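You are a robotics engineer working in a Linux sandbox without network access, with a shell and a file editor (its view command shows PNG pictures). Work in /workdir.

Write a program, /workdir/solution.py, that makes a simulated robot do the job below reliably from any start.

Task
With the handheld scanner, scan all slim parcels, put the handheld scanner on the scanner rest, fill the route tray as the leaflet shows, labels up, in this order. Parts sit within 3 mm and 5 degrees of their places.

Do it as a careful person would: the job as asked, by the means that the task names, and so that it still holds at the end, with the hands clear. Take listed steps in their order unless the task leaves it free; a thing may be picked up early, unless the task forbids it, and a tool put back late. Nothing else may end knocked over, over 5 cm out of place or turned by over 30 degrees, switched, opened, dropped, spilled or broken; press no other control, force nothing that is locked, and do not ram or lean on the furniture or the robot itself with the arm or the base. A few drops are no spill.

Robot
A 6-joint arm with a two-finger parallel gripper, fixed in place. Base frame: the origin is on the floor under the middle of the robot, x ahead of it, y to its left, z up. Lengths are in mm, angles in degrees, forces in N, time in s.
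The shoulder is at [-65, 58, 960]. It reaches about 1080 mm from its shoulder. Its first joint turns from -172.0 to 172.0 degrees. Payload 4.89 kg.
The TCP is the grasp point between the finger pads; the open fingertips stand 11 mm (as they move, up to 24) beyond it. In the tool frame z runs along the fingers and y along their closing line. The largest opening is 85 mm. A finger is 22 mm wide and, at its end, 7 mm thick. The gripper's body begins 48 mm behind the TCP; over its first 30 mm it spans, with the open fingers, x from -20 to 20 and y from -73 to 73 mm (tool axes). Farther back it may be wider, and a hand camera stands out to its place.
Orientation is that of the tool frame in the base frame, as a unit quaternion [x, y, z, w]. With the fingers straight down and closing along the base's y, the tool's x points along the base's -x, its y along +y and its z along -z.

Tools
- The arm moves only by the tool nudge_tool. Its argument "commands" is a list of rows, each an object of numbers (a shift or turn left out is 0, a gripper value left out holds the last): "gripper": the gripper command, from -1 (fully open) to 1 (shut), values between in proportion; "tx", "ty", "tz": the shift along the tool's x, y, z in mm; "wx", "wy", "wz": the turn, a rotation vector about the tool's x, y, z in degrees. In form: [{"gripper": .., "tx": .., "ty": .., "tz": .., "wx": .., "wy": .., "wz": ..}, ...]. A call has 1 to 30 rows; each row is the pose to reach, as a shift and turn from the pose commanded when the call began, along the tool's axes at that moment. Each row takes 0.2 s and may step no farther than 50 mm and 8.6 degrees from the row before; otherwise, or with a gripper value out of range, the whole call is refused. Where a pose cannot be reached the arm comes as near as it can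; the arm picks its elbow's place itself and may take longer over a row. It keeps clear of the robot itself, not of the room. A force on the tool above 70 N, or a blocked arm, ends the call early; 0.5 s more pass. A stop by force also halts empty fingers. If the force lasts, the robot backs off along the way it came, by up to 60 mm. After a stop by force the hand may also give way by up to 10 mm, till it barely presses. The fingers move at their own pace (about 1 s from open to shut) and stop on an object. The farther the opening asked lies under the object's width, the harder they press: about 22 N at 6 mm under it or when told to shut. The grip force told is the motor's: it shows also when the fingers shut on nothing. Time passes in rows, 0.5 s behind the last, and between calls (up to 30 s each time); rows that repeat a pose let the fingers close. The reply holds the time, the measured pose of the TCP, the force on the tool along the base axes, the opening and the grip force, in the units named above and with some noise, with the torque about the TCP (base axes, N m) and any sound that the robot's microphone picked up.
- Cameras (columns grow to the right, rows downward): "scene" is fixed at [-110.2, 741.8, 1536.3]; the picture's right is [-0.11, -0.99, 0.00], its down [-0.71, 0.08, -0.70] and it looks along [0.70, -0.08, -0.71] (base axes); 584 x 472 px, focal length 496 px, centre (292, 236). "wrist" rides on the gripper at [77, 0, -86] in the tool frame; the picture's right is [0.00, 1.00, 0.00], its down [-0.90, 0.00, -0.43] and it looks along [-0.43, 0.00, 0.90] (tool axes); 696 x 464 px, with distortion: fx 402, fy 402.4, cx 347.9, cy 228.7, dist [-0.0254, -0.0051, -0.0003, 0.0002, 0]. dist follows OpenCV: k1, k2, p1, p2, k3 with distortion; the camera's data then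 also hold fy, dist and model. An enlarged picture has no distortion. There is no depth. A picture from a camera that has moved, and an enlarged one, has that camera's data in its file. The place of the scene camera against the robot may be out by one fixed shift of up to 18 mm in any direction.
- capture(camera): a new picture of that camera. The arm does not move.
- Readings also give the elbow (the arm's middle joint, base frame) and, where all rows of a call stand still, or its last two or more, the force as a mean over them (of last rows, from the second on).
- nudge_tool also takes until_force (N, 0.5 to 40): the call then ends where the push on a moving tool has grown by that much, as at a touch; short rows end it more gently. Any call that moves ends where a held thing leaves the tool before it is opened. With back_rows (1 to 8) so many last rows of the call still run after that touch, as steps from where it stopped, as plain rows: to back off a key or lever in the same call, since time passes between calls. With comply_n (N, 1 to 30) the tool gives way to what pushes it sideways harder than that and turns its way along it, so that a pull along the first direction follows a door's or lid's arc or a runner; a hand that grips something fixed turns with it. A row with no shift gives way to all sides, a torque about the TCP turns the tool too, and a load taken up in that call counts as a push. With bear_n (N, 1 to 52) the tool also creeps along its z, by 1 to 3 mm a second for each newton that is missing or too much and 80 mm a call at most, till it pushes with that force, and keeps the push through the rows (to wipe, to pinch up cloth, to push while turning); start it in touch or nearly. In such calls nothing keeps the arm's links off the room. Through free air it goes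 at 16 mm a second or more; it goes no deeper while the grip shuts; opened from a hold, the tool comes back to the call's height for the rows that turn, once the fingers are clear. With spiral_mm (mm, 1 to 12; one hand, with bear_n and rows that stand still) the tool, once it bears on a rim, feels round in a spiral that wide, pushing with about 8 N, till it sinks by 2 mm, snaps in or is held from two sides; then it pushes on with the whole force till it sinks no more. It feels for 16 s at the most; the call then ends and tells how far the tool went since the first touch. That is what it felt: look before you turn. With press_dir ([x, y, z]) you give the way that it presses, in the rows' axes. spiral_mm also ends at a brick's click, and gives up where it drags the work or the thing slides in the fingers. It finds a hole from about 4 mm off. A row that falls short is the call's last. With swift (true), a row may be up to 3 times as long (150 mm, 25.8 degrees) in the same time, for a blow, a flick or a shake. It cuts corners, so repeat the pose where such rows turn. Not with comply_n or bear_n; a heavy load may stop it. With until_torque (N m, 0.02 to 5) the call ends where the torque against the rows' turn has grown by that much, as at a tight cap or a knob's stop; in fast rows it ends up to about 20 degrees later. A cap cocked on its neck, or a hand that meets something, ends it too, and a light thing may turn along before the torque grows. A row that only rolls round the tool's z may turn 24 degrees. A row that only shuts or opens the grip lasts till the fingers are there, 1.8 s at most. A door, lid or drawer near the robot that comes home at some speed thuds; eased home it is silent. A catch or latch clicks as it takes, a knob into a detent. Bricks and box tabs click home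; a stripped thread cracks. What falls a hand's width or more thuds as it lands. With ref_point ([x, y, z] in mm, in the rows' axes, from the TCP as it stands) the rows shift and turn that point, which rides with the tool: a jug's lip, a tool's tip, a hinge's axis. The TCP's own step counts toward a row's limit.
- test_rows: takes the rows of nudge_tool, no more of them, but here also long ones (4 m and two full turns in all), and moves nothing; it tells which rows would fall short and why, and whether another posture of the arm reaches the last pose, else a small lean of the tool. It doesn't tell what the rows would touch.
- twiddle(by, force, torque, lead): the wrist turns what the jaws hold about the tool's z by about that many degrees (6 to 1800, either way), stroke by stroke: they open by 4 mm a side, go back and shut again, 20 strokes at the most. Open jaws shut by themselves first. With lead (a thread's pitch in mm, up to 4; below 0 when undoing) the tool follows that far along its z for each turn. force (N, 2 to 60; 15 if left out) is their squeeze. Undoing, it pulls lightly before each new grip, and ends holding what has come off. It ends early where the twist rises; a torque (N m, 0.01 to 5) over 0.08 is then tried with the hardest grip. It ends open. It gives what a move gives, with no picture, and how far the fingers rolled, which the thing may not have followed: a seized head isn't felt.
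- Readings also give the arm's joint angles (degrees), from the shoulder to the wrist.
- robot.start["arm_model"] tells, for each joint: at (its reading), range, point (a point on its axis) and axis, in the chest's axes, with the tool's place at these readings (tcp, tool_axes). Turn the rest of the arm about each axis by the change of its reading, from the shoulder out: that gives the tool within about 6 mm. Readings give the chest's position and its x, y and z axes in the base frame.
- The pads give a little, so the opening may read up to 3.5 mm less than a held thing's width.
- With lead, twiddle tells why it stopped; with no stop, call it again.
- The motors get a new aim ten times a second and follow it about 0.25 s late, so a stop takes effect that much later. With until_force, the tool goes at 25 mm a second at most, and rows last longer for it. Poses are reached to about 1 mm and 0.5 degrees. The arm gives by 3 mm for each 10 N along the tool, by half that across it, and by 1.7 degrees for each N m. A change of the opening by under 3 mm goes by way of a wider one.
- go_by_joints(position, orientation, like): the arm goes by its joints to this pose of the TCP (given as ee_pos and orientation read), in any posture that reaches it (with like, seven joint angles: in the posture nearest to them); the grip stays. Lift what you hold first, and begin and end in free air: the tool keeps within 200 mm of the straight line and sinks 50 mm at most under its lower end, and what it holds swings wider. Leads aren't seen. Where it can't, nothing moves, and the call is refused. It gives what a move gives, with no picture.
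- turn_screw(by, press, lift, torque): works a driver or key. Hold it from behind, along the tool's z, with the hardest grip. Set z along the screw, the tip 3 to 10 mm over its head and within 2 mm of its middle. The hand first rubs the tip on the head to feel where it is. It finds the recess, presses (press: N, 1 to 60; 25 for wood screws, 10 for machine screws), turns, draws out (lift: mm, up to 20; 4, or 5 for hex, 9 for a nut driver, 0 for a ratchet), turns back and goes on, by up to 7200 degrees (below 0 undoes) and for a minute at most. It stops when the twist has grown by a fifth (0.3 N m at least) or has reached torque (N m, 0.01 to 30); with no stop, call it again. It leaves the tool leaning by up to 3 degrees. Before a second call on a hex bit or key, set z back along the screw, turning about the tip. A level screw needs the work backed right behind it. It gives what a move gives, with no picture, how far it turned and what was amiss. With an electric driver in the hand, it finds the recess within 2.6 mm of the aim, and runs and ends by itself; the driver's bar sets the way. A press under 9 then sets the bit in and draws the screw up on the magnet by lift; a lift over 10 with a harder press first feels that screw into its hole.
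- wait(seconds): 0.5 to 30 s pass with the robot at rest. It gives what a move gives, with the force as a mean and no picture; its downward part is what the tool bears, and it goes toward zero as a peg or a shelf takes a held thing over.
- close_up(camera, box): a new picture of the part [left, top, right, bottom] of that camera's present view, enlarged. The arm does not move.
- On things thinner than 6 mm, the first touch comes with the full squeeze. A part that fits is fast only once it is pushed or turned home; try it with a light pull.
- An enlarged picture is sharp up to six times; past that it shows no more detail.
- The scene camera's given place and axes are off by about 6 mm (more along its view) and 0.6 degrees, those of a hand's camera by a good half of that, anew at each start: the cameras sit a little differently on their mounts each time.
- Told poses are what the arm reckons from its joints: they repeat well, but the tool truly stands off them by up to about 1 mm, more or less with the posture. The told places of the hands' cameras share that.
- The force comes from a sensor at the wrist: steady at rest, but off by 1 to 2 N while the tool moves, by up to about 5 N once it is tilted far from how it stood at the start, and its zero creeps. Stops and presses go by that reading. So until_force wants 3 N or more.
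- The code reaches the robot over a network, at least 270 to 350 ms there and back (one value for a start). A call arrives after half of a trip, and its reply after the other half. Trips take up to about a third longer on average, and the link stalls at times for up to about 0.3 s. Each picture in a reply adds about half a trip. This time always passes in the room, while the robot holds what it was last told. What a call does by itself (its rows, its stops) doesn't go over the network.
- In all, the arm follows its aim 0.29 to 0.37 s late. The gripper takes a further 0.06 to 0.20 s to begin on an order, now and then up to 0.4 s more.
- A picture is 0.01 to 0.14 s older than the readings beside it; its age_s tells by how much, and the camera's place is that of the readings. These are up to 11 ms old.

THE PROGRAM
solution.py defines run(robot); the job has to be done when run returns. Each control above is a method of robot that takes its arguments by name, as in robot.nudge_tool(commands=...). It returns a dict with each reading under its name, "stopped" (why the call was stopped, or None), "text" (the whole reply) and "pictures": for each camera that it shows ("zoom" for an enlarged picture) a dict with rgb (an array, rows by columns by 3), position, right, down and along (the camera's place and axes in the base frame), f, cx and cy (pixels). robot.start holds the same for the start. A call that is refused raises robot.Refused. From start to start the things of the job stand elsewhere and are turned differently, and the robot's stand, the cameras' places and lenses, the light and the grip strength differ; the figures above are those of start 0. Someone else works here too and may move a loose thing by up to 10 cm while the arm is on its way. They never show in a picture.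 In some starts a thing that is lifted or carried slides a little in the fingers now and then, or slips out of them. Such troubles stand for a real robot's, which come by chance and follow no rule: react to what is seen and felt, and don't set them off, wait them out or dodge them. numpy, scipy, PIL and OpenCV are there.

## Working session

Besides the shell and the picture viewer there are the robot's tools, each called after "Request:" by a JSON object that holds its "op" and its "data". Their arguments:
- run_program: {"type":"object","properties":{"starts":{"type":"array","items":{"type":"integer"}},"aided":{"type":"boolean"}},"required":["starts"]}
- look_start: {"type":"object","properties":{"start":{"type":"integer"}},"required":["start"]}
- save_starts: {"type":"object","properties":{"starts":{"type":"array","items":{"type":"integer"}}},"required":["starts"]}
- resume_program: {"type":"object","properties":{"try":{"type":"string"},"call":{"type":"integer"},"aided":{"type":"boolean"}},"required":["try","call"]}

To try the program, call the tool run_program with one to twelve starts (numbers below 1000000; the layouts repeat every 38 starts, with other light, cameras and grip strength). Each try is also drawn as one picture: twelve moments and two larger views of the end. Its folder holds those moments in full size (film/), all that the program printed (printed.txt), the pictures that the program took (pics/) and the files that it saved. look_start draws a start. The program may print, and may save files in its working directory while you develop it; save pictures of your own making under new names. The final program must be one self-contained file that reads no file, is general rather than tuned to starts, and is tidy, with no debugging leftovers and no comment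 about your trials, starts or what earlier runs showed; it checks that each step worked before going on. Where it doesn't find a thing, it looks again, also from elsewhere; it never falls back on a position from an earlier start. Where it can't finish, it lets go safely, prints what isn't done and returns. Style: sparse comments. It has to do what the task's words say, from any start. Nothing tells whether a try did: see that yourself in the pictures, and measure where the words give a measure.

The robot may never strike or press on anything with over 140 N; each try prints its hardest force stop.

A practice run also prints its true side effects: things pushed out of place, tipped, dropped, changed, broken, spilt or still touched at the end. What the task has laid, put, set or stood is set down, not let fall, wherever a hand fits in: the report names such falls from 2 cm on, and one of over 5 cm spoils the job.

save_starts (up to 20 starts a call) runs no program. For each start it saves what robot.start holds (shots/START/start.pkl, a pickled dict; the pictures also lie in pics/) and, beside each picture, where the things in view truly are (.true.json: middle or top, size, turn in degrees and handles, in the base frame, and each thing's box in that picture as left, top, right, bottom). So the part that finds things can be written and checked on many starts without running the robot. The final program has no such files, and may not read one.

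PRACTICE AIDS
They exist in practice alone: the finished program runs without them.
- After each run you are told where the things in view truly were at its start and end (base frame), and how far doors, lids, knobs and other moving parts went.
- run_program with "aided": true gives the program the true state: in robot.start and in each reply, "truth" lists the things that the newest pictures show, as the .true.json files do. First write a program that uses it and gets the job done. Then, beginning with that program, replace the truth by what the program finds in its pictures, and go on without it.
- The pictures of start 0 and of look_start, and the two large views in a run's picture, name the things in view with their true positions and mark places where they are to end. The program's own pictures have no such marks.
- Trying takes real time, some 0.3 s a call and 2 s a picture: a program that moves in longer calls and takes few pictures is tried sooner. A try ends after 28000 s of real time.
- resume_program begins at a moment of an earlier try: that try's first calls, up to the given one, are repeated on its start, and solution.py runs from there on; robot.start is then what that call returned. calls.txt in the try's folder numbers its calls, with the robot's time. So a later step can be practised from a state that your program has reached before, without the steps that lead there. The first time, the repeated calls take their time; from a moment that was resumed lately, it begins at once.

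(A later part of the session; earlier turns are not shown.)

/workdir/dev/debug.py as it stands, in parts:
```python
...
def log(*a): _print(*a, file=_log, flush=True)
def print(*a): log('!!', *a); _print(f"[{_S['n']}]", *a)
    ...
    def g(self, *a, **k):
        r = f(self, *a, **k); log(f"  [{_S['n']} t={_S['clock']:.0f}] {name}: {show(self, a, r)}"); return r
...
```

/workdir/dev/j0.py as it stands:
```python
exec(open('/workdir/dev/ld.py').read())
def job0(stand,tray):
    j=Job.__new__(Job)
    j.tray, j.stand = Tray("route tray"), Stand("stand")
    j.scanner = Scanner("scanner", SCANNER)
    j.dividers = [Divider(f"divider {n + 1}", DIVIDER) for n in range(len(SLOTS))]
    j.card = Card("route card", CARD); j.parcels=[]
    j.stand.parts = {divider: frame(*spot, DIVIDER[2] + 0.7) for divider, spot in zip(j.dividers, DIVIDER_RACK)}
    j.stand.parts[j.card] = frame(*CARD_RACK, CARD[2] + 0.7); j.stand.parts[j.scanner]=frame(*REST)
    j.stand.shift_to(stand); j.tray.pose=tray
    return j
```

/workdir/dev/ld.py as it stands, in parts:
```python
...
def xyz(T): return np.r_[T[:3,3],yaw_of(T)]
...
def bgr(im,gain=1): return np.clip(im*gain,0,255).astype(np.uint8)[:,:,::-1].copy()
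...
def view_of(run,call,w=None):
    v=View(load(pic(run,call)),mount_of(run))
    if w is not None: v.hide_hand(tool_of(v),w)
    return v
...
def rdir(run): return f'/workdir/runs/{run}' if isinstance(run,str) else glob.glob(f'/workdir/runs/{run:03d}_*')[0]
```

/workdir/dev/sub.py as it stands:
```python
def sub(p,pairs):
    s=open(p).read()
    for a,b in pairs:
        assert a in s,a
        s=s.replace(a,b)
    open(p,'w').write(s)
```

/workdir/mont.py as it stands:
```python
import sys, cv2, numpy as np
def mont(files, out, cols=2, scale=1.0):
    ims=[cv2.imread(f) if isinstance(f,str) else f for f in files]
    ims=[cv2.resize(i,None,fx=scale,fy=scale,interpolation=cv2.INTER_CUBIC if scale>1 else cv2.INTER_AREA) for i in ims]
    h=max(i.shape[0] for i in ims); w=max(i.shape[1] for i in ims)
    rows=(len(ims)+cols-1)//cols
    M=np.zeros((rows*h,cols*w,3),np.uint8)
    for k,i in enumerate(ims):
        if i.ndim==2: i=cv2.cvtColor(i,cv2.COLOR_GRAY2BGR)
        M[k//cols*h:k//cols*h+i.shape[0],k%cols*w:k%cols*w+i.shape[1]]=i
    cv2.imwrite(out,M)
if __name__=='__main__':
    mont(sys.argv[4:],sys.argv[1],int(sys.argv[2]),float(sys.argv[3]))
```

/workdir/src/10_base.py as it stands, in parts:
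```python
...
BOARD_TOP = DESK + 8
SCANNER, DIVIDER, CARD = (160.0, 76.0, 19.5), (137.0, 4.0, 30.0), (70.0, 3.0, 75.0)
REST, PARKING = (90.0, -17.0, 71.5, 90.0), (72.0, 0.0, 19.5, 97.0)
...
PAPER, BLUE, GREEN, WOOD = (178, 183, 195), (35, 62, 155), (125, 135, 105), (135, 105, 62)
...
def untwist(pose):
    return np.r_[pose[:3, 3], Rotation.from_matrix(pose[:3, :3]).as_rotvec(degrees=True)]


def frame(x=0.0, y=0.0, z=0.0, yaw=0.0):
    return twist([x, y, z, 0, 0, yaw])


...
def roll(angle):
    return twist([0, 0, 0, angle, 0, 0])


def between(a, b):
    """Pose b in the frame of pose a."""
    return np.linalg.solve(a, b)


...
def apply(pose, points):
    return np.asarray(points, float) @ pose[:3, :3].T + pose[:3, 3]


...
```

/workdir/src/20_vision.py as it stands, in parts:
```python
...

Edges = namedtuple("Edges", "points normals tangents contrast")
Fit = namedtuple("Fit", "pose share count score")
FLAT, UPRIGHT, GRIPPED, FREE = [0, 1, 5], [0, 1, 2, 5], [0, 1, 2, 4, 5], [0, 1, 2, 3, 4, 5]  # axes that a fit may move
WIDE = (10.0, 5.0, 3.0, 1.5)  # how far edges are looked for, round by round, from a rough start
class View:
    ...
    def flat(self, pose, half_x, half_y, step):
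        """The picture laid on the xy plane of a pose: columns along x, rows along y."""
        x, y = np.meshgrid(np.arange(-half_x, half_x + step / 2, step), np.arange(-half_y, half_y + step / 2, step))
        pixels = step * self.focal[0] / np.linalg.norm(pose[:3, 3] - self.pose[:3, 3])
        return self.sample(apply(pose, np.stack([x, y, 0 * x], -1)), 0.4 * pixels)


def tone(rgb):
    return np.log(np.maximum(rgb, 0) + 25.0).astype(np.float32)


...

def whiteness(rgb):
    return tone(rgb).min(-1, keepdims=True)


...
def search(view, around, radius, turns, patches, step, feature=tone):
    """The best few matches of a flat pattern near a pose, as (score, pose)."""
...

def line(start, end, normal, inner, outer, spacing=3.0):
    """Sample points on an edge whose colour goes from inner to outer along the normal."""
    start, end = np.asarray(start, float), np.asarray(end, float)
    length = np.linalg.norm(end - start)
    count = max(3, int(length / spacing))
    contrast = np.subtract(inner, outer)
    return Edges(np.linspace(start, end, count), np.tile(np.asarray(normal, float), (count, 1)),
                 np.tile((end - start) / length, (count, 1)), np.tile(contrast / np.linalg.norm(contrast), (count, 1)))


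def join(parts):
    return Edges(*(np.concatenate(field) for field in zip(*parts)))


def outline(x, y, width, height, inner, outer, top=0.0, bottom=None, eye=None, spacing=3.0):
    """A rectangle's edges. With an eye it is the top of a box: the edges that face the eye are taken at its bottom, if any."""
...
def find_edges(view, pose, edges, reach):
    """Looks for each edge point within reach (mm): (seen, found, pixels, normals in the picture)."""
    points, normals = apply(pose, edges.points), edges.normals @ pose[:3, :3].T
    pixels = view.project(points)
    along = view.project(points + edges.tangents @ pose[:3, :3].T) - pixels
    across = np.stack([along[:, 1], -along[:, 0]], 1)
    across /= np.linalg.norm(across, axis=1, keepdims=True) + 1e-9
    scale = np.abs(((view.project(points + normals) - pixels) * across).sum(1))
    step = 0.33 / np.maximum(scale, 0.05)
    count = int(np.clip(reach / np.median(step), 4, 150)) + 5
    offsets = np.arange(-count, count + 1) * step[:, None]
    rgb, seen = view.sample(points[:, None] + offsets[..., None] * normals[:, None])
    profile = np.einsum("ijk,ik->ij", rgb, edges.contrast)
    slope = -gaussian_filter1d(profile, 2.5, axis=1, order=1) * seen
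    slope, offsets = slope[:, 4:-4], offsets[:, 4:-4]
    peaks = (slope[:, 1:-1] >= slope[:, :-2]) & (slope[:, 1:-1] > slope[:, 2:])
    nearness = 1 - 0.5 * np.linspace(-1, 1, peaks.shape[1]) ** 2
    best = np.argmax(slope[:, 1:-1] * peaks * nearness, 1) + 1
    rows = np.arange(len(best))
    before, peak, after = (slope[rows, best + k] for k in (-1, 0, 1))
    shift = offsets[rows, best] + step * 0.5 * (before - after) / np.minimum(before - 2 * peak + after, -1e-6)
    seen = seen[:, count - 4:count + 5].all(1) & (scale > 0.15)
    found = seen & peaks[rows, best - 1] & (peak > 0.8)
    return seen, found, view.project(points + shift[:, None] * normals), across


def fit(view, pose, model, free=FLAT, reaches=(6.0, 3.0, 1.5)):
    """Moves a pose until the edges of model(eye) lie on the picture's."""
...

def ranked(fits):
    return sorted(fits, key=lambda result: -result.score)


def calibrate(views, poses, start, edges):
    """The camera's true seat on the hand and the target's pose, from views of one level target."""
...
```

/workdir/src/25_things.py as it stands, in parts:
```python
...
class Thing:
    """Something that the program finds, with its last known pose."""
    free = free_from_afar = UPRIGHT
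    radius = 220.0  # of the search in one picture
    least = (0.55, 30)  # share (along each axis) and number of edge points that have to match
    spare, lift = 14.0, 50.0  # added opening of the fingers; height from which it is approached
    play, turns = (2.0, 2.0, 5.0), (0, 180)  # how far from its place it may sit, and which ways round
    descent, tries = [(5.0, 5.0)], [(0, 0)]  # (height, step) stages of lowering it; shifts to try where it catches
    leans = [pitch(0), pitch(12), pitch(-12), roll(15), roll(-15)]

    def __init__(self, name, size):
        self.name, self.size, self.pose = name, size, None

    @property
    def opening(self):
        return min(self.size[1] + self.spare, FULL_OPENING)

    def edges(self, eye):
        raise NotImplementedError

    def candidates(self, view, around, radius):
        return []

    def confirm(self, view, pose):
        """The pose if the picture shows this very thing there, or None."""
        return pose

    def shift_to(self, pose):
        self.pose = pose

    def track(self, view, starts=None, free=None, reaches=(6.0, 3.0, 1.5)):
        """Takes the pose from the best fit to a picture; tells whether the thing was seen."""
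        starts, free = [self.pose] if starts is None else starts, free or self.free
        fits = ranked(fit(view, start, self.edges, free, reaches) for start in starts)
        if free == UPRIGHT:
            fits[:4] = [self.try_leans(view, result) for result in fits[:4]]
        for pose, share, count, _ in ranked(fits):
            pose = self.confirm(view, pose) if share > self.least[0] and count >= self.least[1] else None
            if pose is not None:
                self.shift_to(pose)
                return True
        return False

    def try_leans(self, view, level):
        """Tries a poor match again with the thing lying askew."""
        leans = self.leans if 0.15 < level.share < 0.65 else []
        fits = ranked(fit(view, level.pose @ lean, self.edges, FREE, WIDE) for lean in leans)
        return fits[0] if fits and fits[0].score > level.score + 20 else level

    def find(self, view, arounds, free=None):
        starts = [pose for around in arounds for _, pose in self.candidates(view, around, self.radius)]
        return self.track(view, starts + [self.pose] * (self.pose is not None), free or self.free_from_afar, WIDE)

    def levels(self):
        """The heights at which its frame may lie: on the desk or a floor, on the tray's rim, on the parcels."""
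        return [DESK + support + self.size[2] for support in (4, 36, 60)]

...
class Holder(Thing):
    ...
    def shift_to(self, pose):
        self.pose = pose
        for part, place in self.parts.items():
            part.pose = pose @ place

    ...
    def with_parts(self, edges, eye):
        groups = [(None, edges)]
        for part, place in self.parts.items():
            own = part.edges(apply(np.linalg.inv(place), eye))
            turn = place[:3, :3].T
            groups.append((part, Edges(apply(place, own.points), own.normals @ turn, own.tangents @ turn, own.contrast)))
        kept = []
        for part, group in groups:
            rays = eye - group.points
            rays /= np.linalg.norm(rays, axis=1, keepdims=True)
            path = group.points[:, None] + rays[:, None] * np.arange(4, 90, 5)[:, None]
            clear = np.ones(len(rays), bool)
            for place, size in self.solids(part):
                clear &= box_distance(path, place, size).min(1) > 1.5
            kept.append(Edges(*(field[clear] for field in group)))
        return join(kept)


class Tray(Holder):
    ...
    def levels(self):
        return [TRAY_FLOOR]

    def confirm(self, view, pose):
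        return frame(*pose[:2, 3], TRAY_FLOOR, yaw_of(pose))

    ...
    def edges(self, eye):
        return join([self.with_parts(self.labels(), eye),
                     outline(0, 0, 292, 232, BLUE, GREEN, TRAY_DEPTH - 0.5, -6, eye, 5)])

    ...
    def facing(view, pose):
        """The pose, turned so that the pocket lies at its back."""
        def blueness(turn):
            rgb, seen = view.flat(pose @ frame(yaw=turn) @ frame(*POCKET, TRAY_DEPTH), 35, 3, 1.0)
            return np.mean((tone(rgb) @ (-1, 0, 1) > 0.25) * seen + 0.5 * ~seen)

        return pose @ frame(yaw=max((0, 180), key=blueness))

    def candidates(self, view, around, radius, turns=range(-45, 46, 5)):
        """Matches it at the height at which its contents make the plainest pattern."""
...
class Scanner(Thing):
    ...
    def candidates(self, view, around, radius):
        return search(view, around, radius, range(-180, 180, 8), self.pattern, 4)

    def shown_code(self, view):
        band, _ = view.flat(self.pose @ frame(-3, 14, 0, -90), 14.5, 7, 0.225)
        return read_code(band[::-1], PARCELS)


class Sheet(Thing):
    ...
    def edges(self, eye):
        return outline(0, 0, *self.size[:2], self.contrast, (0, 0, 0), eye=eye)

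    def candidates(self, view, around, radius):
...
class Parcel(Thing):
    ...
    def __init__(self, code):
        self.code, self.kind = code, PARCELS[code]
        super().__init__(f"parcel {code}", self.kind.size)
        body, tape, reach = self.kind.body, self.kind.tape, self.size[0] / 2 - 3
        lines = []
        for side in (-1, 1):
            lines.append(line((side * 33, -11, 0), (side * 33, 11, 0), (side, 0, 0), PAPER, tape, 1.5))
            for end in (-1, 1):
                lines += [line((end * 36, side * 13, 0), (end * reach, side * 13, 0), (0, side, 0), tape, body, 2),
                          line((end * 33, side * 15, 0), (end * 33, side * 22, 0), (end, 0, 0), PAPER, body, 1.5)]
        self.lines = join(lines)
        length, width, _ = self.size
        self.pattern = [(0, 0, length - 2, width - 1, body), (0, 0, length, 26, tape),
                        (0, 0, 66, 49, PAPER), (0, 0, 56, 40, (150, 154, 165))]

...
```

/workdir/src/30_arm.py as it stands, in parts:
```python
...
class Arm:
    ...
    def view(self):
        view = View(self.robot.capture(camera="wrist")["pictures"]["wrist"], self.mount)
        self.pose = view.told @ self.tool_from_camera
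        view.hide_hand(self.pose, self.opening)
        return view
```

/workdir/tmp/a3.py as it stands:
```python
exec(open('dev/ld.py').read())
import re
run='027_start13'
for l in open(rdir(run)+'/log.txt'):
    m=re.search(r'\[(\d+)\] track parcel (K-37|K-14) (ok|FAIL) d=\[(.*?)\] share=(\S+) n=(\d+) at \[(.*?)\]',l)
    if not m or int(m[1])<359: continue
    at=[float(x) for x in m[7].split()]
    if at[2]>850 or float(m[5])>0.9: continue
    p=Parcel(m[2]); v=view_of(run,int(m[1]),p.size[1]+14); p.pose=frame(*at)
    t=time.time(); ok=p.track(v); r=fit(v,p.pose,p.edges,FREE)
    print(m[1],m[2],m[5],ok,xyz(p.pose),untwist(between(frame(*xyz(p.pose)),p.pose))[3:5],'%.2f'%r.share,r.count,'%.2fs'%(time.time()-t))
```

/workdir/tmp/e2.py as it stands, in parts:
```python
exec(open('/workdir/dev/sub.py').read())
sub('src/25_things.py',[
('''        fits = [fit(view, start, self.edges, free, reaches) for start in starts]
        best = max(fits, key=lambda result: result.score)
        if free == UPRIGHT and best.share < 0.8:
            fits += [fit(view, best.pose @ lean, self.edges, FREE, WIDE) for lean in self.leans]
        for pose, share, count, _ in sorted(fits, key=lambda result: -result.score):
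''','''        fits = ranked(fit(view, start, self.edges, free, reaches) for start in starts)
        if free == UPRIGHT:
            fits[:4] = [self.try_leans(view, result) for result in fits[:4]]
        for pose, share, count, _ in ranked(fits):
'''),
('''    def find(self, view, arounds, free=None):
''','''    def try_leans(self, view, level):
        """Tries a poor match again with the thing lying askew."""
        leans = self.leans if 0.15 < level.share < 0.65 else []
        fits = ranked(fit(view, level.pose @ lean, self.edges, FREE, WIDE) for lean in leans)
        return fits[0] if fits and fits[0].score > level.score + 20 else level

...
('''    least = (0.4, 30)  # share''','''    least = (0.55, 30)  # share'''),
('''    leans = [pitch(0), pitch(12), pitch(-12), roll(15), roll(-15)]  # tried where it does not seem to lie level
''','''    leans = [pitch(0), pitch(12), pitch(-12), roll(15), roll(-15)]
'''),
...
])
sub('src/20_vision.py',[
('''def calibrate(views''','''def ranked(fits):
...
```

View /workdir/tmp/m1.png

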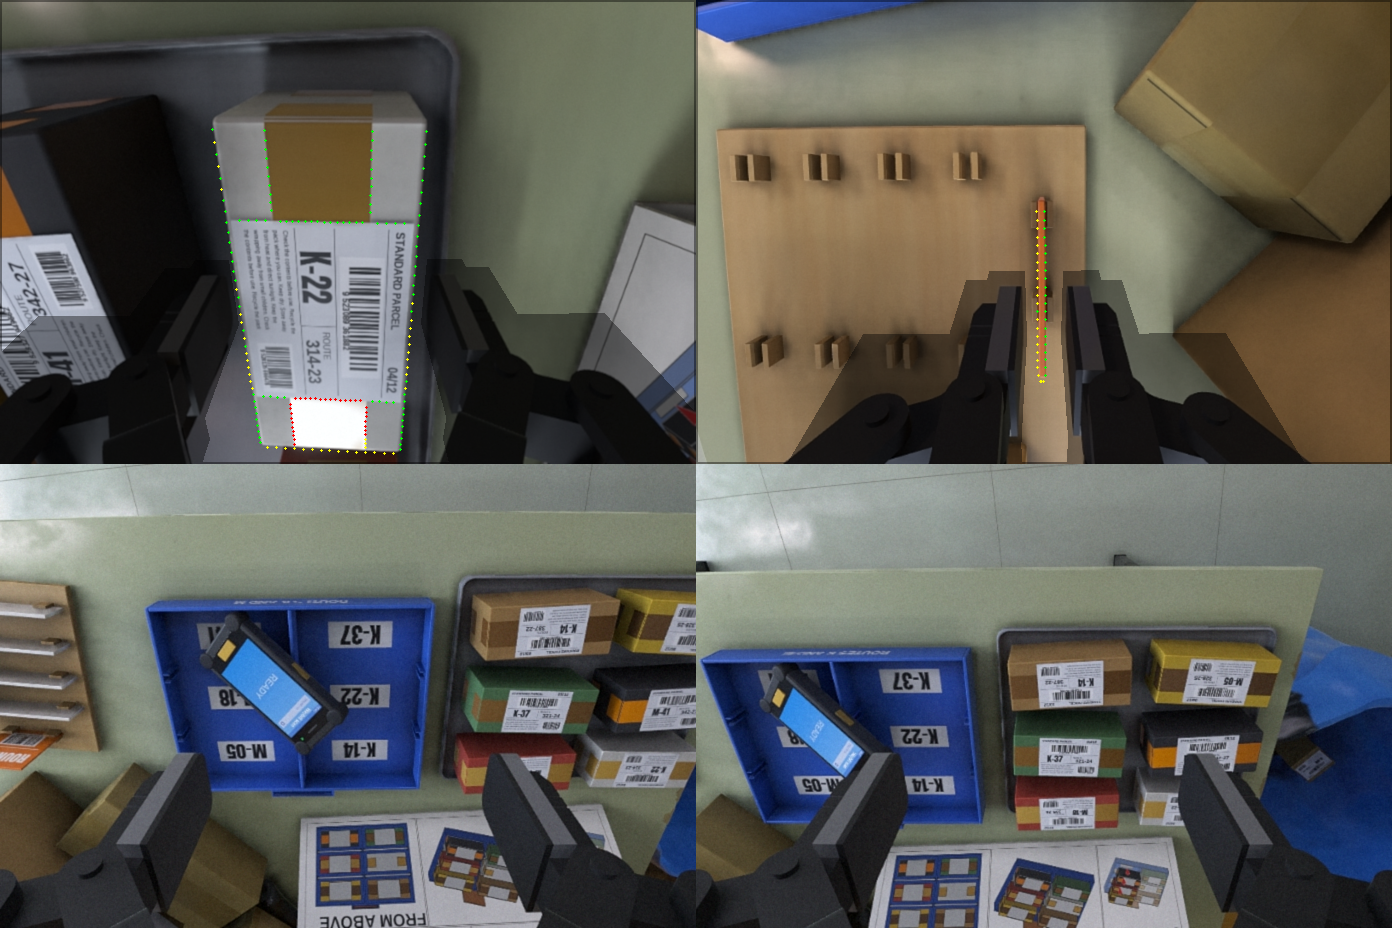

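```bash
cd /workdir && cat > dev/slips.py <<'E'
import glob,re,sys,numpy as np
for D in sorted(glob.glob('/workdir/runs/'+sys.argv[1])):
    try: L=open(D+'/log.txt').read().split('\n')
    except: continue
    held=False; out=[]
    for l in L:
        m=re.search(r'\[(\d+)\] shut w=([\d.]+)',l)
        if m and float(m[2])>1: held=True; c0=int(m[1])
        if 'left the tool' in l and 'STOP' in l: out.append(f'  OUT +{int(re.search(r"[(\d+)".replace("[","\\[",1),l)[1])-c0} '+' '.join(l.split())[:130]); held=False
        if 'feel step 2.0' in l: held=False
        m=re.search(r'\[(\d+)\] track (scanner|parcel \S+|divider \d|route card) (ok|FAIL) d=\[(.*?)\] share=(\S+)',l)
        if m and held:
            d=np.array(m[4].split(),float)
            if np.abs(d).max()>1.8 or m[3]=='FAIL': out.append(f'  slide +{int(m[1])-c0} '+' '.join(l.split())[:120])
    print(D.split('/')[-1]); print('\n'.join(out[:8]))
E
python3 dev/slips.py '02[4679]_*' | grep -v '^$'
```

```text
024_start1
  slide +6 [153] track scanner ok d=[ 1.82 -0.03 -4.96 -0. -3.84 0.07] share=1.00 n=70 at [556.82 625.88 971.96 131.47]
  slide +9 [156] track scanner ok d=[ 1.98 -0.02 -5.12 -0. -3.84 0.05] share=1.00 n=70 at [641.89 420.54 820.9 48.67]
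  slide +2 [310] track route card FAIL d=[-0. 0. 0. -0. -0. -0.] share=0.00 n=0 at [782.6 302.42 878.18 -50.44]
  OUT +3 [311 t=627] STOP stopped in row 19: the held thing left the tool; the F=[-0.1 -0.1 -0.2] at [641.4 507. 922.5] w=0.0
024_start3
024_start4
024_start5
  slide +6 [103] track scanner ok d=[ 0.63 -0.04 -3.47 -0. -3.04 0.36] share=1.00 n=66 at [500.08 370.64 976.72 131.74]
  slide +9 [106] track scanner ok d=[ 0.71 -0.05 -3.66 0. -3.09 0.35] share=1.00 n=66 at [709.83 277.14 822.42 48.74]
  slide +4 [351] track parcel K-22 ok d=[-0.12 0.01 -3.31 0. -0.09 0.06] share=0.69 n=71 at [615.38 385.52 877.74 -48.47]
  slide +2 [411] track parcel M-18 ok d=[-0.04 -0.57 -7.61 -0. -0.43 0.03] share=0.97 n=103 at [550.56 572.85 875.37 -46. ]
026_start0
026_start1
  slide +6 [119] track scanner ok d=[-0.24 -0.03 -2.81 -0. -2.13 0.04] share=1.00 n=68 at [429.32 512.68 976.22 131.69]
  slide +9 [122] track scanner ok d=[-0.09 0. -2.96 -0. -2.15 -0. ] share=1.00 n=68 at [639.84 419.33 822.7 48.41]
  slide +6 [171] track scanner ok d=[-0.24 -0.01 -4.2 0. -3.64 0.05] share=1.00 n=68 at [557.15 624.84 973.84 131.57]
  slide +10 [175] track scanner ok d=[-0.1 0. -4.43 -0. -3.71 0.01] share=1.00 n=68 at [639.91 419.36 821.37 48.73]
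  OUT +1 [219 t=456] STOP stopped in row 6: the held thing left the tool; the F=[ 0.2 -0.3 -1.1] at [629.7 409.5 823.6] w=1.6
  slide +4 [234] track scanner ok d=[ 0.59 0.03 -3.51 -0. 2.74 0.06] share=1.00 n=88 at [805.16 124.96 875.15 40.3 ]
  slide +2 [352] track route card FAIL d=[ 0. 0. -0. -0. 0. 0.] share=0.00 n=0 at [783.25 303.15 878.81 -50.04]
  slide +5 [355] track route card FAIL d=[ 0. 0. 0. -0. -0. 0.] share=0.00 n=0 at [681.6 553.96 880.86 -48.62]
026_start10
026_start12
  slide +9 [59] track scanner ok d=[ 2.07 0.01 -2.66 0. -1.51 -0.01] share=1.00 n=66 at [712.12 490.89 822.85 48.23]
  OUT +1 [77 t=169] STOP stopped in row 6: the held thing left the tool; the F=[-0.2 0. 0.8] at [716.7 497.8 826.4] w=0.0
  OUT +3 [301 t=622] STOP stopped in row 1: the held thing left the tool; the F=[1.3 0. 0.6] at [810. 369.5 844.5] w=0.0
  slide +2 [419] track parcel K-22 ok d=[ 1.15 -2.63 -5.69 -0.03 5.52 -2.21] share=0.52 n=59 at [612.13 593.51 874.92 -50. ]
  slide +4 [421] track parcel K-22 ok d=[-0.47 4.66 -7.71 0.02 5.4 4.94] share=0.50 n=57 at [617.85 601.36 871.93 -44.21]
  slide +6 [423] track parcel K-22 ok d=[ 1.45 -0.21 -2.61 -0.01 1.09 -0.47] share=0.51 n=60 at [615.78 595.1 877.44 -50.39]
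026_start15
  slide +6 [365] track parcel K-22 ok d=[ 0.62 0.32 0.97 -0.01 3.73 -0.02] share=0.68 n=77 at [647.79 562.02 880.99 131.59]
026_start2
  slide +2 [363] track route card FAIL d=[-0. 0. 0. 0. -0. 0.] share=0.00 n=0 at [856.84 241.08 877.24 -46.35]
  slide +6 [367] track route card FAIL d=[-0. 0. 0. 0. -0. -0.] share=0.00 n=0 at [716.77 518.63 881.64 -48.85]
027_start0
027_start11
  slide +6 [179] track scanner ok d=[ 0.43 0. -2.18 0. -1.73 -0.09] share=1.00 n=68 at [362.25 592.33 973.77 131.15]
  slide +9 [182] track scanner ok d=[ 0.59 0.03 -2.36 0. -1.76 -0.1 ] share=1.00 n=68 at [672.68 385.45 823.95 48.41]
  OUT +1 [293 t=563] STOP stopped in row 7: the held thing left the tool; the F=[-0.6 -0.2 0.9] at [840.8 175.5 860. ] w=0.0
  OUT +3 [334 t=645] STOP stopped in row 13: the held thing left the tool; the F=[-1.7 0.7 1.9] at [672.2 385.1 922.5] w=0.0
027_start12
  slide +5 [33] track scanner ok d=[ 0.74 0.01 -4.79 -0.02 4. 0.12] share=1.00 n=90 at [710.12 488.64 820.56 48.14]
  slide +4 [196] track scanner ok d=[ 0.43 -0.03 -2.88 -0. 2.43 -0.09] share=1.00 n=77 at [903.79 190.08 875.97 44. ]
027_start13
  slide +2 [345] track parcel K-37 ok d=[ 0.81 0.22 -5.47 0.02 5.75 0.46] share=0.64 n=61 at [413.25 658.85 883.59 129.47]
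  slide +6 [349] track parcel K-37 ok d=[ 1.58 0.83 -11.34 0.11 13.41 0.96] share=0.45 n=63 at [486.33 476.75 879.01 -47.78]
  slide +9 [352] track parcel K-37 ok d=[ 1.37 -1. -3.02 -0. 3.04 -1.25] share=0.40 n=59 at [485.37 475.27 887.6 -50.08]
  slide +2 [391] track parcel K-37 ok d=[ 5.91 1.03 -18.64 -0.01 6.18 -0.23] share=0.43 n=59 at [486.34 476.85 884.15 -47.61]
  slide +4 [393] track parcel K-37 ok d=[-1. -0.48 -6.96 -0.08 12.72 -0.75] share=0.41 n=64 at [484.47 477.98 883.44 -49.52]
  slide +7 [396] track parcel K-37 FAIL d=[ 1.7 -0.37 -7.53 -0.06 9.67 -0.59] share=0.36 n=66 at [485.71 475.9 882.35 -49.62]
  slide +1 [398] track parcel K-37 FAIL d=[ 1.63 -0.39 -7.47 -0.06 9.68 -0.61] share=0.38 n=69 at [485.65 475.94 882.41 -49.64]
  slide +2 [418] track parcel K-37 ok d=[ 5.12 -0.24 -14.3 0. 1.93 -1.65] share=0.48 n=58 at [488.65 475.48 889.47 -45.72]
027_start8
027_start9
  slide +2 [312] track route card FAIL d=[-0. 0. 0. 0. 0. 0.] share=0.00 n=0 at [778.99 362.54 878.25 -51.26]
  slide +5 [315] track route card FAIL d=[-0. 0. 0. 0. -0. 0.] share=0.00 n=0 at [680.59 622.7 880.31 -48.67]
029_start1
  OUT +1 [27 t=77] STOP stopped in row 6: the held thing left the tool; the F=[ 0. -0.5 -0.5] at [793.9 115.5 876.5] w=0.0
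  slide +6 [137] track scanner ok d=[ 1.35 -0.07 -2.85 -0. -2.52 0.23] share=1.00 n=68 at [392.12 683.61 977.46 131.7 ]
  slide +9 [140] track scanner ok d=[ 1.57 -0.05 -3.13 0. -2.62 0.2 ] share=1.00 n=68 at [641.43 420.62 823.11 48.86]
  slide +2 [317] track route card FAIL d=[-0. 0. 0. -0. 0. -0.] share=0.00 n=0 at [783.28 302.85 878.32 -49.72]
  slide +5 [320] track route card FAIL d=[-0. 0. 0. -0. 0. 0.] share=0.00 n=0 at [682.11 554.01 882.06 -48.74]
  slide +6 [345] track parcel K-37 ok d=[ 0.11 -0. -6.72 -0. 0.36 -0.01] share=0.65 n=79 at [485.94 477.23 883.22 -48.52]
  slide +2 [384] track parcel K-14 ok d=[ 0.35 0.06 -4.7 0. -0.21 0.08] share=0.67 n=84 at [350.94 601.57 878.88 -45.63]
  slide +6 [411] track parcel M-41 ok d=[ 0.04 0.02 -3.93 -0. 0.35 -0. ] share=0.77 n=90 at [582.98 369.45 884.23 -48.73]
029_start13
029_start2
  slide +2 [320] track route card FAIL d=[-0. 0. 0. -0. 0. -0.] share=0.00 n=0 at [856.32 240.89 878.3 -46.25]
  slide +6 [324] track route card FAIL d=[-0. 0. 0. 0. -0. -0.] share=0.00 n=0 at [716.48 519.11 880.6 -48.76]
029_start3
029_start4
029_start5
  OUT +1 [122 t=263] STOP stopped in row 6: the held thing left the tool; the F=[-0.6 1.1 -1.1] at [716.8 282.9 826.9] w=0.0
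  slide +6 [215] track scanner ok d=[ 2.68 -0.01 -6.85 0. -5.37 0.04] share=1.00 n=70 at [401.36 483.3 968.26 131.47]
  slide +9 [218] track scanner ok d=[ 2.85 -0.01 -7.03 -0. -5.44 0.04] share=1.00 n=70 at [712.63 277.76 819.74 48.42]
  slide +4 [243] track scanner ok d=[ 0.45 0. -2.94 0. 2.31 0.02] share=1.00 n=84 at [920.6 -45.65 878.58 38.7 ]
  OUT +1 [363 t=750] STOP stopped in row 6: the held thing left the tool; the F=[-0.4 0.6 0.9] at [898.6 137.8 882.8] w=0.0
  OUT +1 [447 t=926] STOP stopped in row 8: the held thing left the tool; the F=[-0.1 1. 0.1] at [421.2 458.8 881.5] w=0.0
029_start6
  slide +6 [106] track scanner ok d=[ 0.18 0.03 -2.8 0. -2.53 -0.16] share=1.00 n=68 at [462.2 478.17 975.45 130.98]
  slide +9 [109] track scanner ok d=[ 0.28 0.04 -2.99 -0. -2.56 -0.2 ] share=1.00 n=68 at [674.48 384.73 822.64 48.08]
  slide +2 [149] track scanner ok d=[-0.57 0.44 -5.13 -0. -3.98 -0.17] share=1.00 n=68 at [673.22 383.48 820.18 48.55]
  slide +6 [153] track scanner ok d=[ 0.47 0. -4.6 0. -3.73 -0.05] share=1.00 n=70 at [591.84 589.04 973.33 131.27]
  slide +10 [157] track scanner ok d=[ 0.61 0.01 -4.8 -0. -3.82 -0.05] share=1.00 n=70 at [674.98 384.8 821.08 48.32]
  OUT +3 [174 t=359] STOP stopped in row 12: the held thing left the tool; the F=[0.9 0.8 0.2] at [549.1 460. 874.4] w=0.0
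029_start7
  slide +6 [54] track scanner ok d=[ 0.12 0.01 -3.2 -0. -3.03 -0.02] share=1.00 n=62 at [561.21 570.09 978.45 131.45]
  slide +9 [57] track scanner ok d=[ 0.25 0.04 -3.39 0. -3.09 -0.06] share=1.00 n=62 at [707.89 421.6 822.04 48.31]
  slide +5 [78] track scanner ok d=[ 0.01 -0. -2.11 -0. -1.75 0.01] share=1.00 n=62 at [479.58 675.16 986.47 101.16]
  slide +8 [81] track scanner ok d=[ 0.26 0. -2.2 -0. -1.79 -0.01] share=1.00 n=62 at [706.6 421.74 822.76 48.36]
  slide +6 [125] track scanner ok d=[ 1.27 -0.04 -4.24 0. -3.93 0.25] share=1.00 n=62 at [461.87 682.73 976.83 131.59]
  slide +9 [128] track scanner ok d=[ 1.96 -0.03 -14.67 0. -10.14 0.27] share=1.00 n=66 at [708.43 423.92 810.44 48.72]
  OUT +1 [222 t=469] STOP stopped in row 7: the held thing left the tool; the F=[-0.3 0.9 0.9] at [755.1 185.1 860.4] w=0.0
```

```bash
cd /workdir
cat > tmp/a6.py <<'E'
exec(open('dev/ld.py').read())
import re
ims=[]
for run in ('029_start7','029_start2','029_start1','029_start5','027_start9','027_start0'):
    L=[l for l in open(rdir(run)+'/log.txt') if 'track route card' in l]
    cs=[int(re.search(r'\[(\d+)\]',l)[1]) for l in L]
    row=[]
    for c in (cs[0],cs[1] if run!='029_start7' else 413):
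        try: v=view_of(run,c)
        except Exception as e: print(run,c,e); v=view_of(run,cs[0])
        row.append(cv2.resize(bgr(v.rgb)[100:464,300:400],None,fx=1.3,fy=1.3,interpolation=cv2.INTER_CUBIC))
    ims+=row
cv2.imwrite('tmp/m1.png',np.hstack(ims))
E
python3 tmp/a6.py; ./lg 029_start7 405 415 | cut -c1-150; cat dev/sheettest.py
```

```text
 [406] track stand ok d=[ 0.45 0.32 0. 0. -0. 0.19] share=0.68 n=159 at [851.32 182.88 758. -58.67]
 [406] track route card ok d=[ 9.52 -2.04 -14.84 0. -0. -0.32] share=1.00 n=45 at [893.1 267.28 814.16 -58.83]
 [406 t=895] choose: route card grip [8.35 0. 4.7 ] z [-0.34 0. -0.94] x -0.9 place [ 0. 121. 80. 0. 0. 0.]
 [408] track stand ok d=[-0.03 0.22 0. 0. -0. -0. ] share=0.96 n=169 at [851.49 183.02 758. -58.67]
 [408] track route card ok d=[ 2.43 0.08 -6.07 0. -0. 0.11] share=1.00 n=45 at [894.61 265.38 808.09 -58.73]
 [412] feel step 5.0 left [-0.64 -0.15 0.21] F=[-0.8 1. 1.1] w=14.0
!! route card: the fingers did not get round it
exec(open('/workdir/dev/j0.py').read())
def test(r,c,w,tray,stand,others,truth,cls=Divider,size=DIVIDER):
    v=view_of(r,c,w); d=cls('d',size); d.pose=frame(*truth[:2],872,truth[3])
    for T in others: v.hide(apply(T,Divider('d',DIVIDER).hull()))
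    t0=time.time(); ar=[frame(truth[0]+30,truth[1]-20,z,yaw_of(tray)) for z in d.levels()]
    for a in ar:
        for s,p in d.candidates(v,a,125):
            f=fit(v,p,d.edges,FLAT,WIDE); print('     ',round(float(s),2),xyz(f.pose),round(f.share,2),f.count)
    ok=d.find(v,ar); print(r,c,ok,xyz(d.pose),'truth',truth,round(time.time()-t0,1))
T=frame(626,438,756,-48.8); oth=[T@frame(*s,30) for s in SLOTS[:2]]
for c,w in ((121,85),(127,15),(135,15),(143,15),(147,15)): test('025_start6',c,w,T,None,oth,(619,339,800,-48))
test('025_start7',46,85,T,None,[],(655,223,756,-34))
S=frame(827,309.8,758,-41.8)
test('026_start0',324,15,frame(625.2,578.2,756,-48.5),None,[],(809.7,378,788,-41.7))
test('026_start12',304,85,frame(662,543,756,-48.8),None,[],(840.4,337.6,788,-45.9))
```

View /workdir/tmp/m1.png

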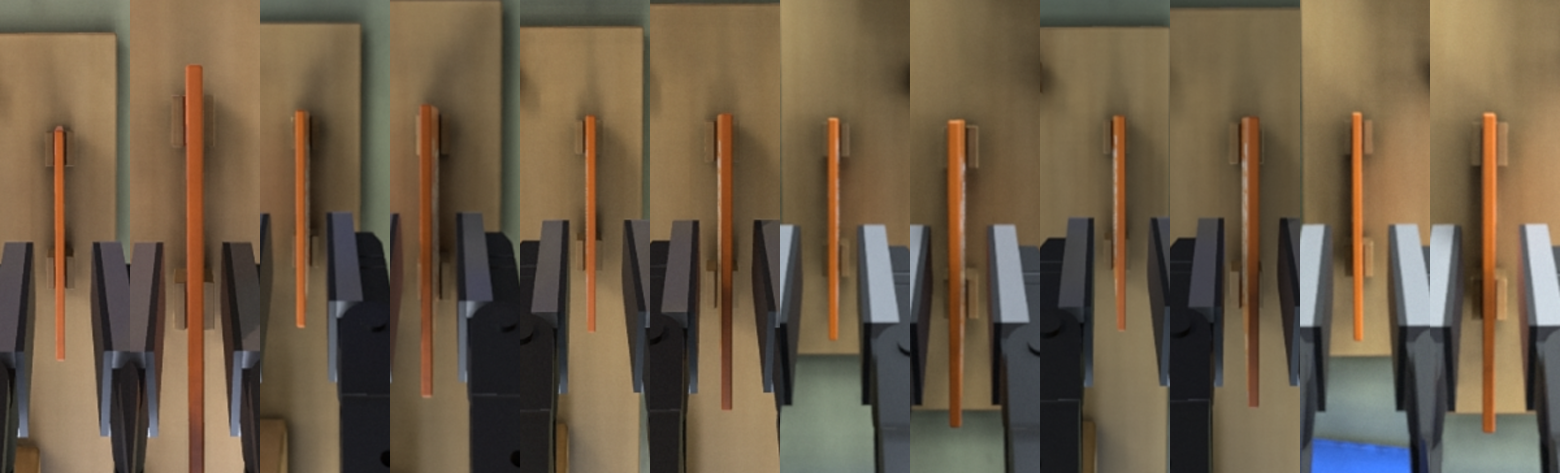

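```bash
cd /workdir && cat > tmp/e3.py <<'E'
exec(open('/workdir/dev/sub.py').read())
sub('src/10_base.py',[('(70.0, 3.0, 75.0)','(70.0, 2.5, 75.0)')])
sub('src/20_vision.py',[
('"points normals tangents contrast")','"points normals tangents contrast glossy")'),
('''def line(start, end, normal, inner, outer, spacing=3.0):
    """Sample points on an edge whose colour goes from inner to outer along the normal."""''',
'''def line(start, end, normal, inner, outer, spacing=3.0, glossy=False):
    """Sample points on an edge whose colour goes from inner to outer along the normal; glare may reverse a glossy one."""'''),
('''    contrast = np.subtract(inner, outer)
    return Edges(np.linspace(start, end, count), np.tile(np.asarray(normal, float), (count, 1)),
                 np.tile((end - start) / length, (count, 1)), np.tile(contrast / np.linalg.norm(contrast), (count, 1)))
''','''    contrast = np.subtract(inner, outer)
    common = (np.asarray(normal, float), (end - start) / length, contrast / np.linalg.norm(contrast), [glossy])
    return Edges(np.linspace(start, end, count), *(np.tile(field, (count, 1)) for field in common))
'''),
('''    slope, offsets = slope[:, 4:-4], offsets[:, 4:-4]
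''','''    slope, offsets = np.where(edges.glossy, np.abs(slope), slope)[:, 4:-4], offsets[:, 4:-4]
'''),
])
sub('src/25_things.py',[
('least = (0.55, 30)','least = (0.45, 30)'),
('''            groups.append((part, Edges(apply(place, own.points), own.normals @ turn, own.tangents @ turn, own.contrast)))
''','''            groups.append((part, Edges(apply(place, own.points), own.normals @ turn, own.tangents @ turn, *own[3:])))
'''),
('''        return outline(0, 0, *self.size[:2], self.contrast, (0, 0, 0), eye=eye)
''','''        """The ends and the far side of its top; it is too thin for its width to tell its distance."""
        return outline(0, 0, *self.size[:2], self.contrast, (0, 0, 0), eye=eye + (0, np.copysign(5, eye[1]), 0))
'''),
('(side, 0, 0), PAPER, tape, 1.5))','(side, 0, 0), PAPER, tape, 1.5, True))'),
('(0, side, 0), tape, body, 2),','(0, side, 0), tape, body, 2, True),'),
('''    def shown_code(self, view):
''','''    def confirm(self, view, pose):
        rgb, seen = view.flat(pose, 44, 26, 2.0)
        return pose if seen.any() and np.median(tone(rgb[seen]) @ (-1, 0, 1)) > 0.45 else None

    def shown_code(self, view):
'''),
])
E
python3 tmp/e3.py; cat > dev/scantest.py <<'E'
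exec(open('/workdir/dev/ld.py').read())
import re
for D in sorted(glob.glob('/workdir/runs/'+sys.argv[1])):
    r=D.split('/')[-1]; vals=[]
    for l in open(D+'/log.txt'):
        m=re.search(r'\[(\d+)\] track scanner ok d=\[(.*?)\] share=(\S+) n=(\d+) at \[(.*?)\]',l)
        if not m: continue
        at=[float(x) for x in m[5].split()]
        if at[2]>900: continue
        v=view_of(r,int(m[1]),80); rgb,seen=v.flat(frame(*at),44,26,2.0)
        vals.append((round(float(np.median(tone(rgb[seen])@(-1,0,1))),2),m[1],m[3]))
    vals.sort(); print(r,vals[:2],vals[-1],[v for v in vals if v[0]<.6][-1:])
E
python3 dev/scantest.py '02[79]_*'; cat dev/j0.py; cat > tmp/a7.py <<'E'
exec(open('dev/ld.py').read())
T=frame(626,438,756,-48.7)
for c in (179,184,186):
    s=Scanner('s',SCANNER); v=view_of('029_start6',c,85); t=time.time()
    ar=[frame(549,460,z,-48.7) for z in s.levels()]
    for a in ar:
        for sc,p in s.candidates(v,a,220)[:2]:
            f=fit(v,p,s.edges,UPRIGHT,WIDE); g=s.try_leans(v,f); print('   ',round(float(sc),2),xyz(p),round(f.share,2),f.score,'|',round(g.share,2),g.score,untwist(between(frame(*xyz(g.pose)),g.pose))[3:5])
    ok=s.find(v,ar); print(c,ok,s.pose is not None and xyz(s.pose),time.time()-t)
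E
python3 tmp/a7.py
```

```text
027_start0 [(0.75, '147', '1.00'), (0.77, '123', '1.00')] (0.99, '188', '1.00') []
027_start11 [(0.94, '124', '1.00'), (0.94, '149', '1.00')] (1.06, '31', '1.00') []
027_start12 [(0.86, '77', '1.00'), (0.9, '122', '1.00')] (1.06, '30', '1.00') []
027_start13 [(0.87, '181', '1.00'), (0.88, '107', '1.00')] (1.13, '31', '1.00') []
027_start8 [(0.86, '71', '1.00'), (0.87, '118', '1.00')] (1.0, '195', '1.00') []
027_start9 [(0.95, '123', '1.00'), (0.95, '145', '1.00')] (1.06, '34', '1.00') []
029_start1 [(0.84, '178', '1.00'), (0.85, '112', '1.00')] (1.05, '208', '1.00') []
029_start13 [(0.88, '102', '1.00'), (0.88, '109', '1.00')] (1.13, '31', '1.00') []
029_start2 [(0.88, '175', '1.00'), (0.9, '110', '1.00')] (1.04, '33', '1.00') []
029_start3 [(0.95, '121', '1.00'), (0.95, '142', '1.00')] (1.07, '30', '1.00') []
029_start4 [(0.94, '122', '1.00'), (0.95, '55', '1.00')] (1.1, '34', '1.00') []
029_start5 [(0.9, '162', '1.00'), (0.91, '185', '1.00')] (1.05, '238', '1.00') []
029_start6 [(0.06, '179', '0.56'), (0.07, '210', '0.80')] (0.93, '33', '1.00') [(0.09, '222', '0.71')]
029_start7 [(0.69, '172', '1.00'), (0.69, '50', '1.00')] (0.88, '198', '1.00') []
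exec(open('/workdir/dev/ld.py').read())
def job0(stand,tray):
    j=Job.__new__(Job)
    j.tray, j.stand = Tray("route tray"), Stand("stand")
    j.scanner = Scanner("scanner", SCANNER)
    j.dividers = [Divider(f"divider {n + 1}", DIVIDER) for n in range(len(SLOTS))]
    j.card = Card("route card", CARD); j.parcels=[]
    j.stand.parts = {divider: frame(*spot, DIVIDER[2] + 0.7) for divider, spot in zip(j.dividers, DIVIDER_RACK)}
    j.stand.parts[j.card] = frame(*CARD_RACK, CARD[2] + 0.7); j.stand.parts[j.scanner]=frame(*REST)
    j.stand.shift_to(stand); j.tray.pose=tray
    return j
    0.81 [630.8  402.06 773.5   83.3 ] 0.0 56 | 0.0 56 [0. 0.]
    0.71 [ 632.72  407.54  773.5  -100.7 ] 0.0 46 | 0.0 46 [ 0. -0.]
    0.81 [618.41 399.49 805.5   83.3 ] 0.3 -10 | 1.0 118 [ 12.33 -13.88]
    0.7 [618.47 404.67 805.5  -92.7 ] 0.31 -12 | 0.75 86 [-12.48  13.68]
    0.74 [605.56 392.94 829.5   83.3 ] 0.0 -6 | 0.0 -6 [0. 0.]
    0.68 [456.74 600.91 829.5  -52.7 ] 0.0 34 | 0.0 34 [ 0. -0.]
179 False False 3.442037582397461
    0.76 [473.   643.48 773.5  131.3 ] 0.25 24 | 0.62 58 [-4.66  1.35]
    0.73 [478.86 637.88 773.5  -52.7 ] 0.46 18 | 0.8 76 [-6.56  0.5 ]
    0.72 [454.97 627.64 805.5  131.3 ] 0.0 22 | 0.0 22 [0. 0.]
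    0.72 [462.2  620.15 805.5  -52.7 ] 0.4 12 | 0.8 76 [-6.55  0.51]
    0.7 [443.86 611.22 829.5  -52.7 ] 0.48 34 | 0.0 70 [ 6.53 -1.01]
    0.68 [440.31 620.08 829.5  131.3 ] 0.0 26 | 0.0 26 [0. 0.]
184 False False 3.7874302864074707
    0.76 [472.64 637.83 773.5  131.3 ] 0.15 14 | 0.15 14 [0. 0.]
    0.74 [475.68 635.45 773.5  -52.7 ] 0.49 22 | 0.77 66 [-6.91 -0.47]
    0.71 [459.01 617.73 805.5  -52.7 ] 0.5 24 | 0.77 66 [-6.91 -0.47]
    0.7 [454.97 627.64 805.5  131.3 ] 0.0 14 | 0.0 14 [0. 0.]
    0.69 [443.86 611.22 829.5  -52.7 ] 0.5 30 | 0.0 58 [ 8.09 -0.56]
    0.67 [440.31 620.08 829.5  131.3 ] 0.0 14 | 0.0 14 [0. 0.]
186 False False 3.3579657077789307
```

```bash
cd /workdir && cat > tmp/e4.py <<'E'
exec(open('/workdir/dev/sub.py').read())
s=open('src/25_things.py').read()
a=s.index('        fits = ranked(fit(view, start, self.edges, free, reaches)'); b=s.index('    def find(self, view, arounds')
s=s[:a]+'''        fits = [fit(view, start, self.edges, free, reaches) for start in starts]
        if self.adopt(view, [result for result in fits if result.share > 0.7]):
            return True
        poor = [result.pose for result in fits if 0.1 < result.share <= 0.7 and free == UPRIGHT]
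        askew = [fit(view, pose @ lean, self.edges, FREE, WIDE) for pose, lean in product(poor, self.leans)]
        return self.adopt(view, fits + [result._replace(score=result.score - 20) for result in askew])

    def adopt(self, view, fits):
        for pose, share, count, _ in sorted(fits, key=lambda result: -result.score):
            pose = self.confirm(view, pose) if share > self.least[0] and count >= self.least[1] else None
            if pose is not None:
                self.shift_to(pose)
                return True
        return False

'''+s[b:]
open('src/25_things.py','w').write(s)
sub('src/25_things.py',[
('roll(15), roll(-15)]\n','roll(15), roll(-15)]  # tried where it does not seem to lie level\n'),
('range(-180, 180, 8), self.pattern, 4)','range(-180, 180, 8), self.pattern, 4, blueness)'),
('np.median(tone(rgb[seen]) @ (-1, 0, 1)) > 0.45','np.median(blueness(rgb[seen])) > 0.4'),
('''        def blueness(turn):''','''        def pocket_seen(turn):'''),
('np.mean((tone(rgb) @ (-1, 0, 1) > 0.25) * seen','np.mean((blueness(rgb)[..., 0] > 0.25) * seen'),
('key=blueness','key=pocket_seen'),
])
sub('src/20_vision.py',[('''def ranked(fits):
    return sorted(fits, key=lambda result: -result.score)


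''',''),
('''def whiteness(rgb):''','''def blueness(rgb):
    shade = tone(rgb)
    return shade[..., 2:] - shade[..., :1]


def whiteness(rgb):''')])
E
python3 tmp/e4.py; cat > tmp/a7.py <<'E'
exec(open('dev/ld.py').read())
for r,c,xy in (('029_start6',179,(549,460)),('029_start6',184,(549,460)),('029_start6',186,(549,460)),('029_start6',19,(885,38)),('029_start7',19,(883,95)),('029_start2',19,(883,95))):
    s=Scanner('s',SCANNER); v=view_of(r,c,85); t=time.time()
    ar=[frame(*xy,z,-48.7) for z in s.levels()]
    print([[round(float(sc),2) for sc,p in s.candidates(v,a,220)[:3]] for a in ar]); t=time.time()
    ok=s.find(v,ar); print(c,ok,s.pose is not None and (xyz(s.pose),untwist(between(frame(*xyz(s.pose)),s.pose))[3:5]),time.time()-t)
E
grep -m1 "track scanner" runs/029_start[672]/log.txt; python3 tmp/a7.py;  python3 tmp/a3.py | awk '{ if ($0 !~ /-1[345]\.[0-9 ]*\] (0\.[89]|1\.0)/) print }'
```

```text
runs/029_start2/log.txt:    [19] track scanner ok d=[-9.16  8.21 25.01  0.    0.    0.07] share=1.00 n=118 at [887.95  64.05 830.51  43.56]
runs/029_start6/log.txt:    [19] track scanner ok d=[-9.05  7.75 24.04  0.    0.   -0.01] share=1.00 n=118 at [884.24  37.44 829.54  35.18]
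runs/029_start7/log.txt:    [19] track scanner ok d=[-8.67  3.62 23.62  0.    0.    3.86] share=1.00 n=118 at [882.53  96.31 829.12  31.28]
[[0.77, 0.65, 0.63], [0.75, 0.65, 0.61], [0.65, 0.62, 0.58]]
179 True (array([619.58, 397.28, 798.79,  92.23]), array([ 12.33, -13.88])) 3.497624158859253
[[0.72, 0.66, 0.66], [0.7, 0.66, 0.64], [0.69, 0.65, 0.65]]
184 True (array([645.9 , 578.03, 766.54, -48.39]), array([ 0., -0.])) 3.218956232070923
[[0.73, 0.68, 0.67], [0.71, 0.68, 0.67], [0.69, 0.67, 0.65]]
186 True (array([ 568.74,  553.26,  821.33, -138.96]), array([ 0., -0.])) 3.071366786956787
[[0.73, 0.72, 0.65], [0.82, 0.7, 0.65], [0.91, 0.7, 0.67]]
19 True (array([884.23,  37.42, 829.54,  35.18]), array([0., 0.])) 1.305159568786621
[[0.73, 0.72, 0.66], [0.78, 0.69, 0.66], [0.88, 0.68, 0.67]]
19 True (array([882.53,  96.32, 829.11,  31.28]), array([0., 0.])) 1.2322354316711426
[[0.73, 0.71, 0.66], [0.81, 0.69, 0.65], [0.89, 0.7, 0.67]]
19 True (array([887.96,  64.02, 830.52,  43.57]), array([0., 0.])) 1.3252520561218262
535 K-14 0.74 True [349.79 602.3  812.44 -45.74] [ 0. -0.] 0.96 125 0.03s
585 K-14 0.76 False [540.55 528.55 810.09 -48.5 ] [ 0. -0.] 0.74 106 0.04s
587 K-14 0.76 False [540.57 528.19 810.65 -48.43] [ 0. -0.] 0.74 106 0.04s
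600 K-14 0.76 False [541.02 528.1  810.68 -48.55] [ 0. -0.] 0.87 117 0.04s
613 K-14 0.76 False [540.9  528.03 810.56 -48.56] [ 0. -0.] 0.74 106 0.04s
626 K-14 0.76 False [540.59 528.32 810.33 -48.55] [ 0. -0.] 0.80 111 0.04s
636 K-14 0.76 False [540.66 528.22 811.09 -48.51] [ 0. -0.] 0.82 113 0.04s
638 K-14 0.00 False [249.87 715.27 811.45 -51.78] [ 0. -0.] 1.00 110 0.03s
659 K-14 0.76 False [540.71 528.29 810.96 -48.59] [ 0. -0.] 0.74 106 0.04s
665 K-14 0.00 False [249.45 714.08 812.49 -51.7 ] [ 0. -0.] 0.99 127 0.04s
671 K-14 0.00 False [704.92 261.94 848.35 -54.19] [ 0. -0.] 0.31 44 0.26s
683 K-14 0.41 True [601.32 580.97 816.44 126.19] [-8.5   2.72] 0.62 68 0.33s
698 K-14 0.18 True [600.05 575.12 809.33 -52.87] [-6.76 10.35] 0.55 79 0.34s
703 K-14 0.76 False [540.61 528.39 810.28 -48.66] [ 0. -0.] 0.80 111 0.04s
705 K-14 0.40 False [604.   589.32 799.91 -49.78] [ 0. -0.] 0.49 84 0.17s
709 K-14 0.36 False [603.54 584.37 788.14 -51.12] [ 0. -0.] 0.39 56 0.31s
```

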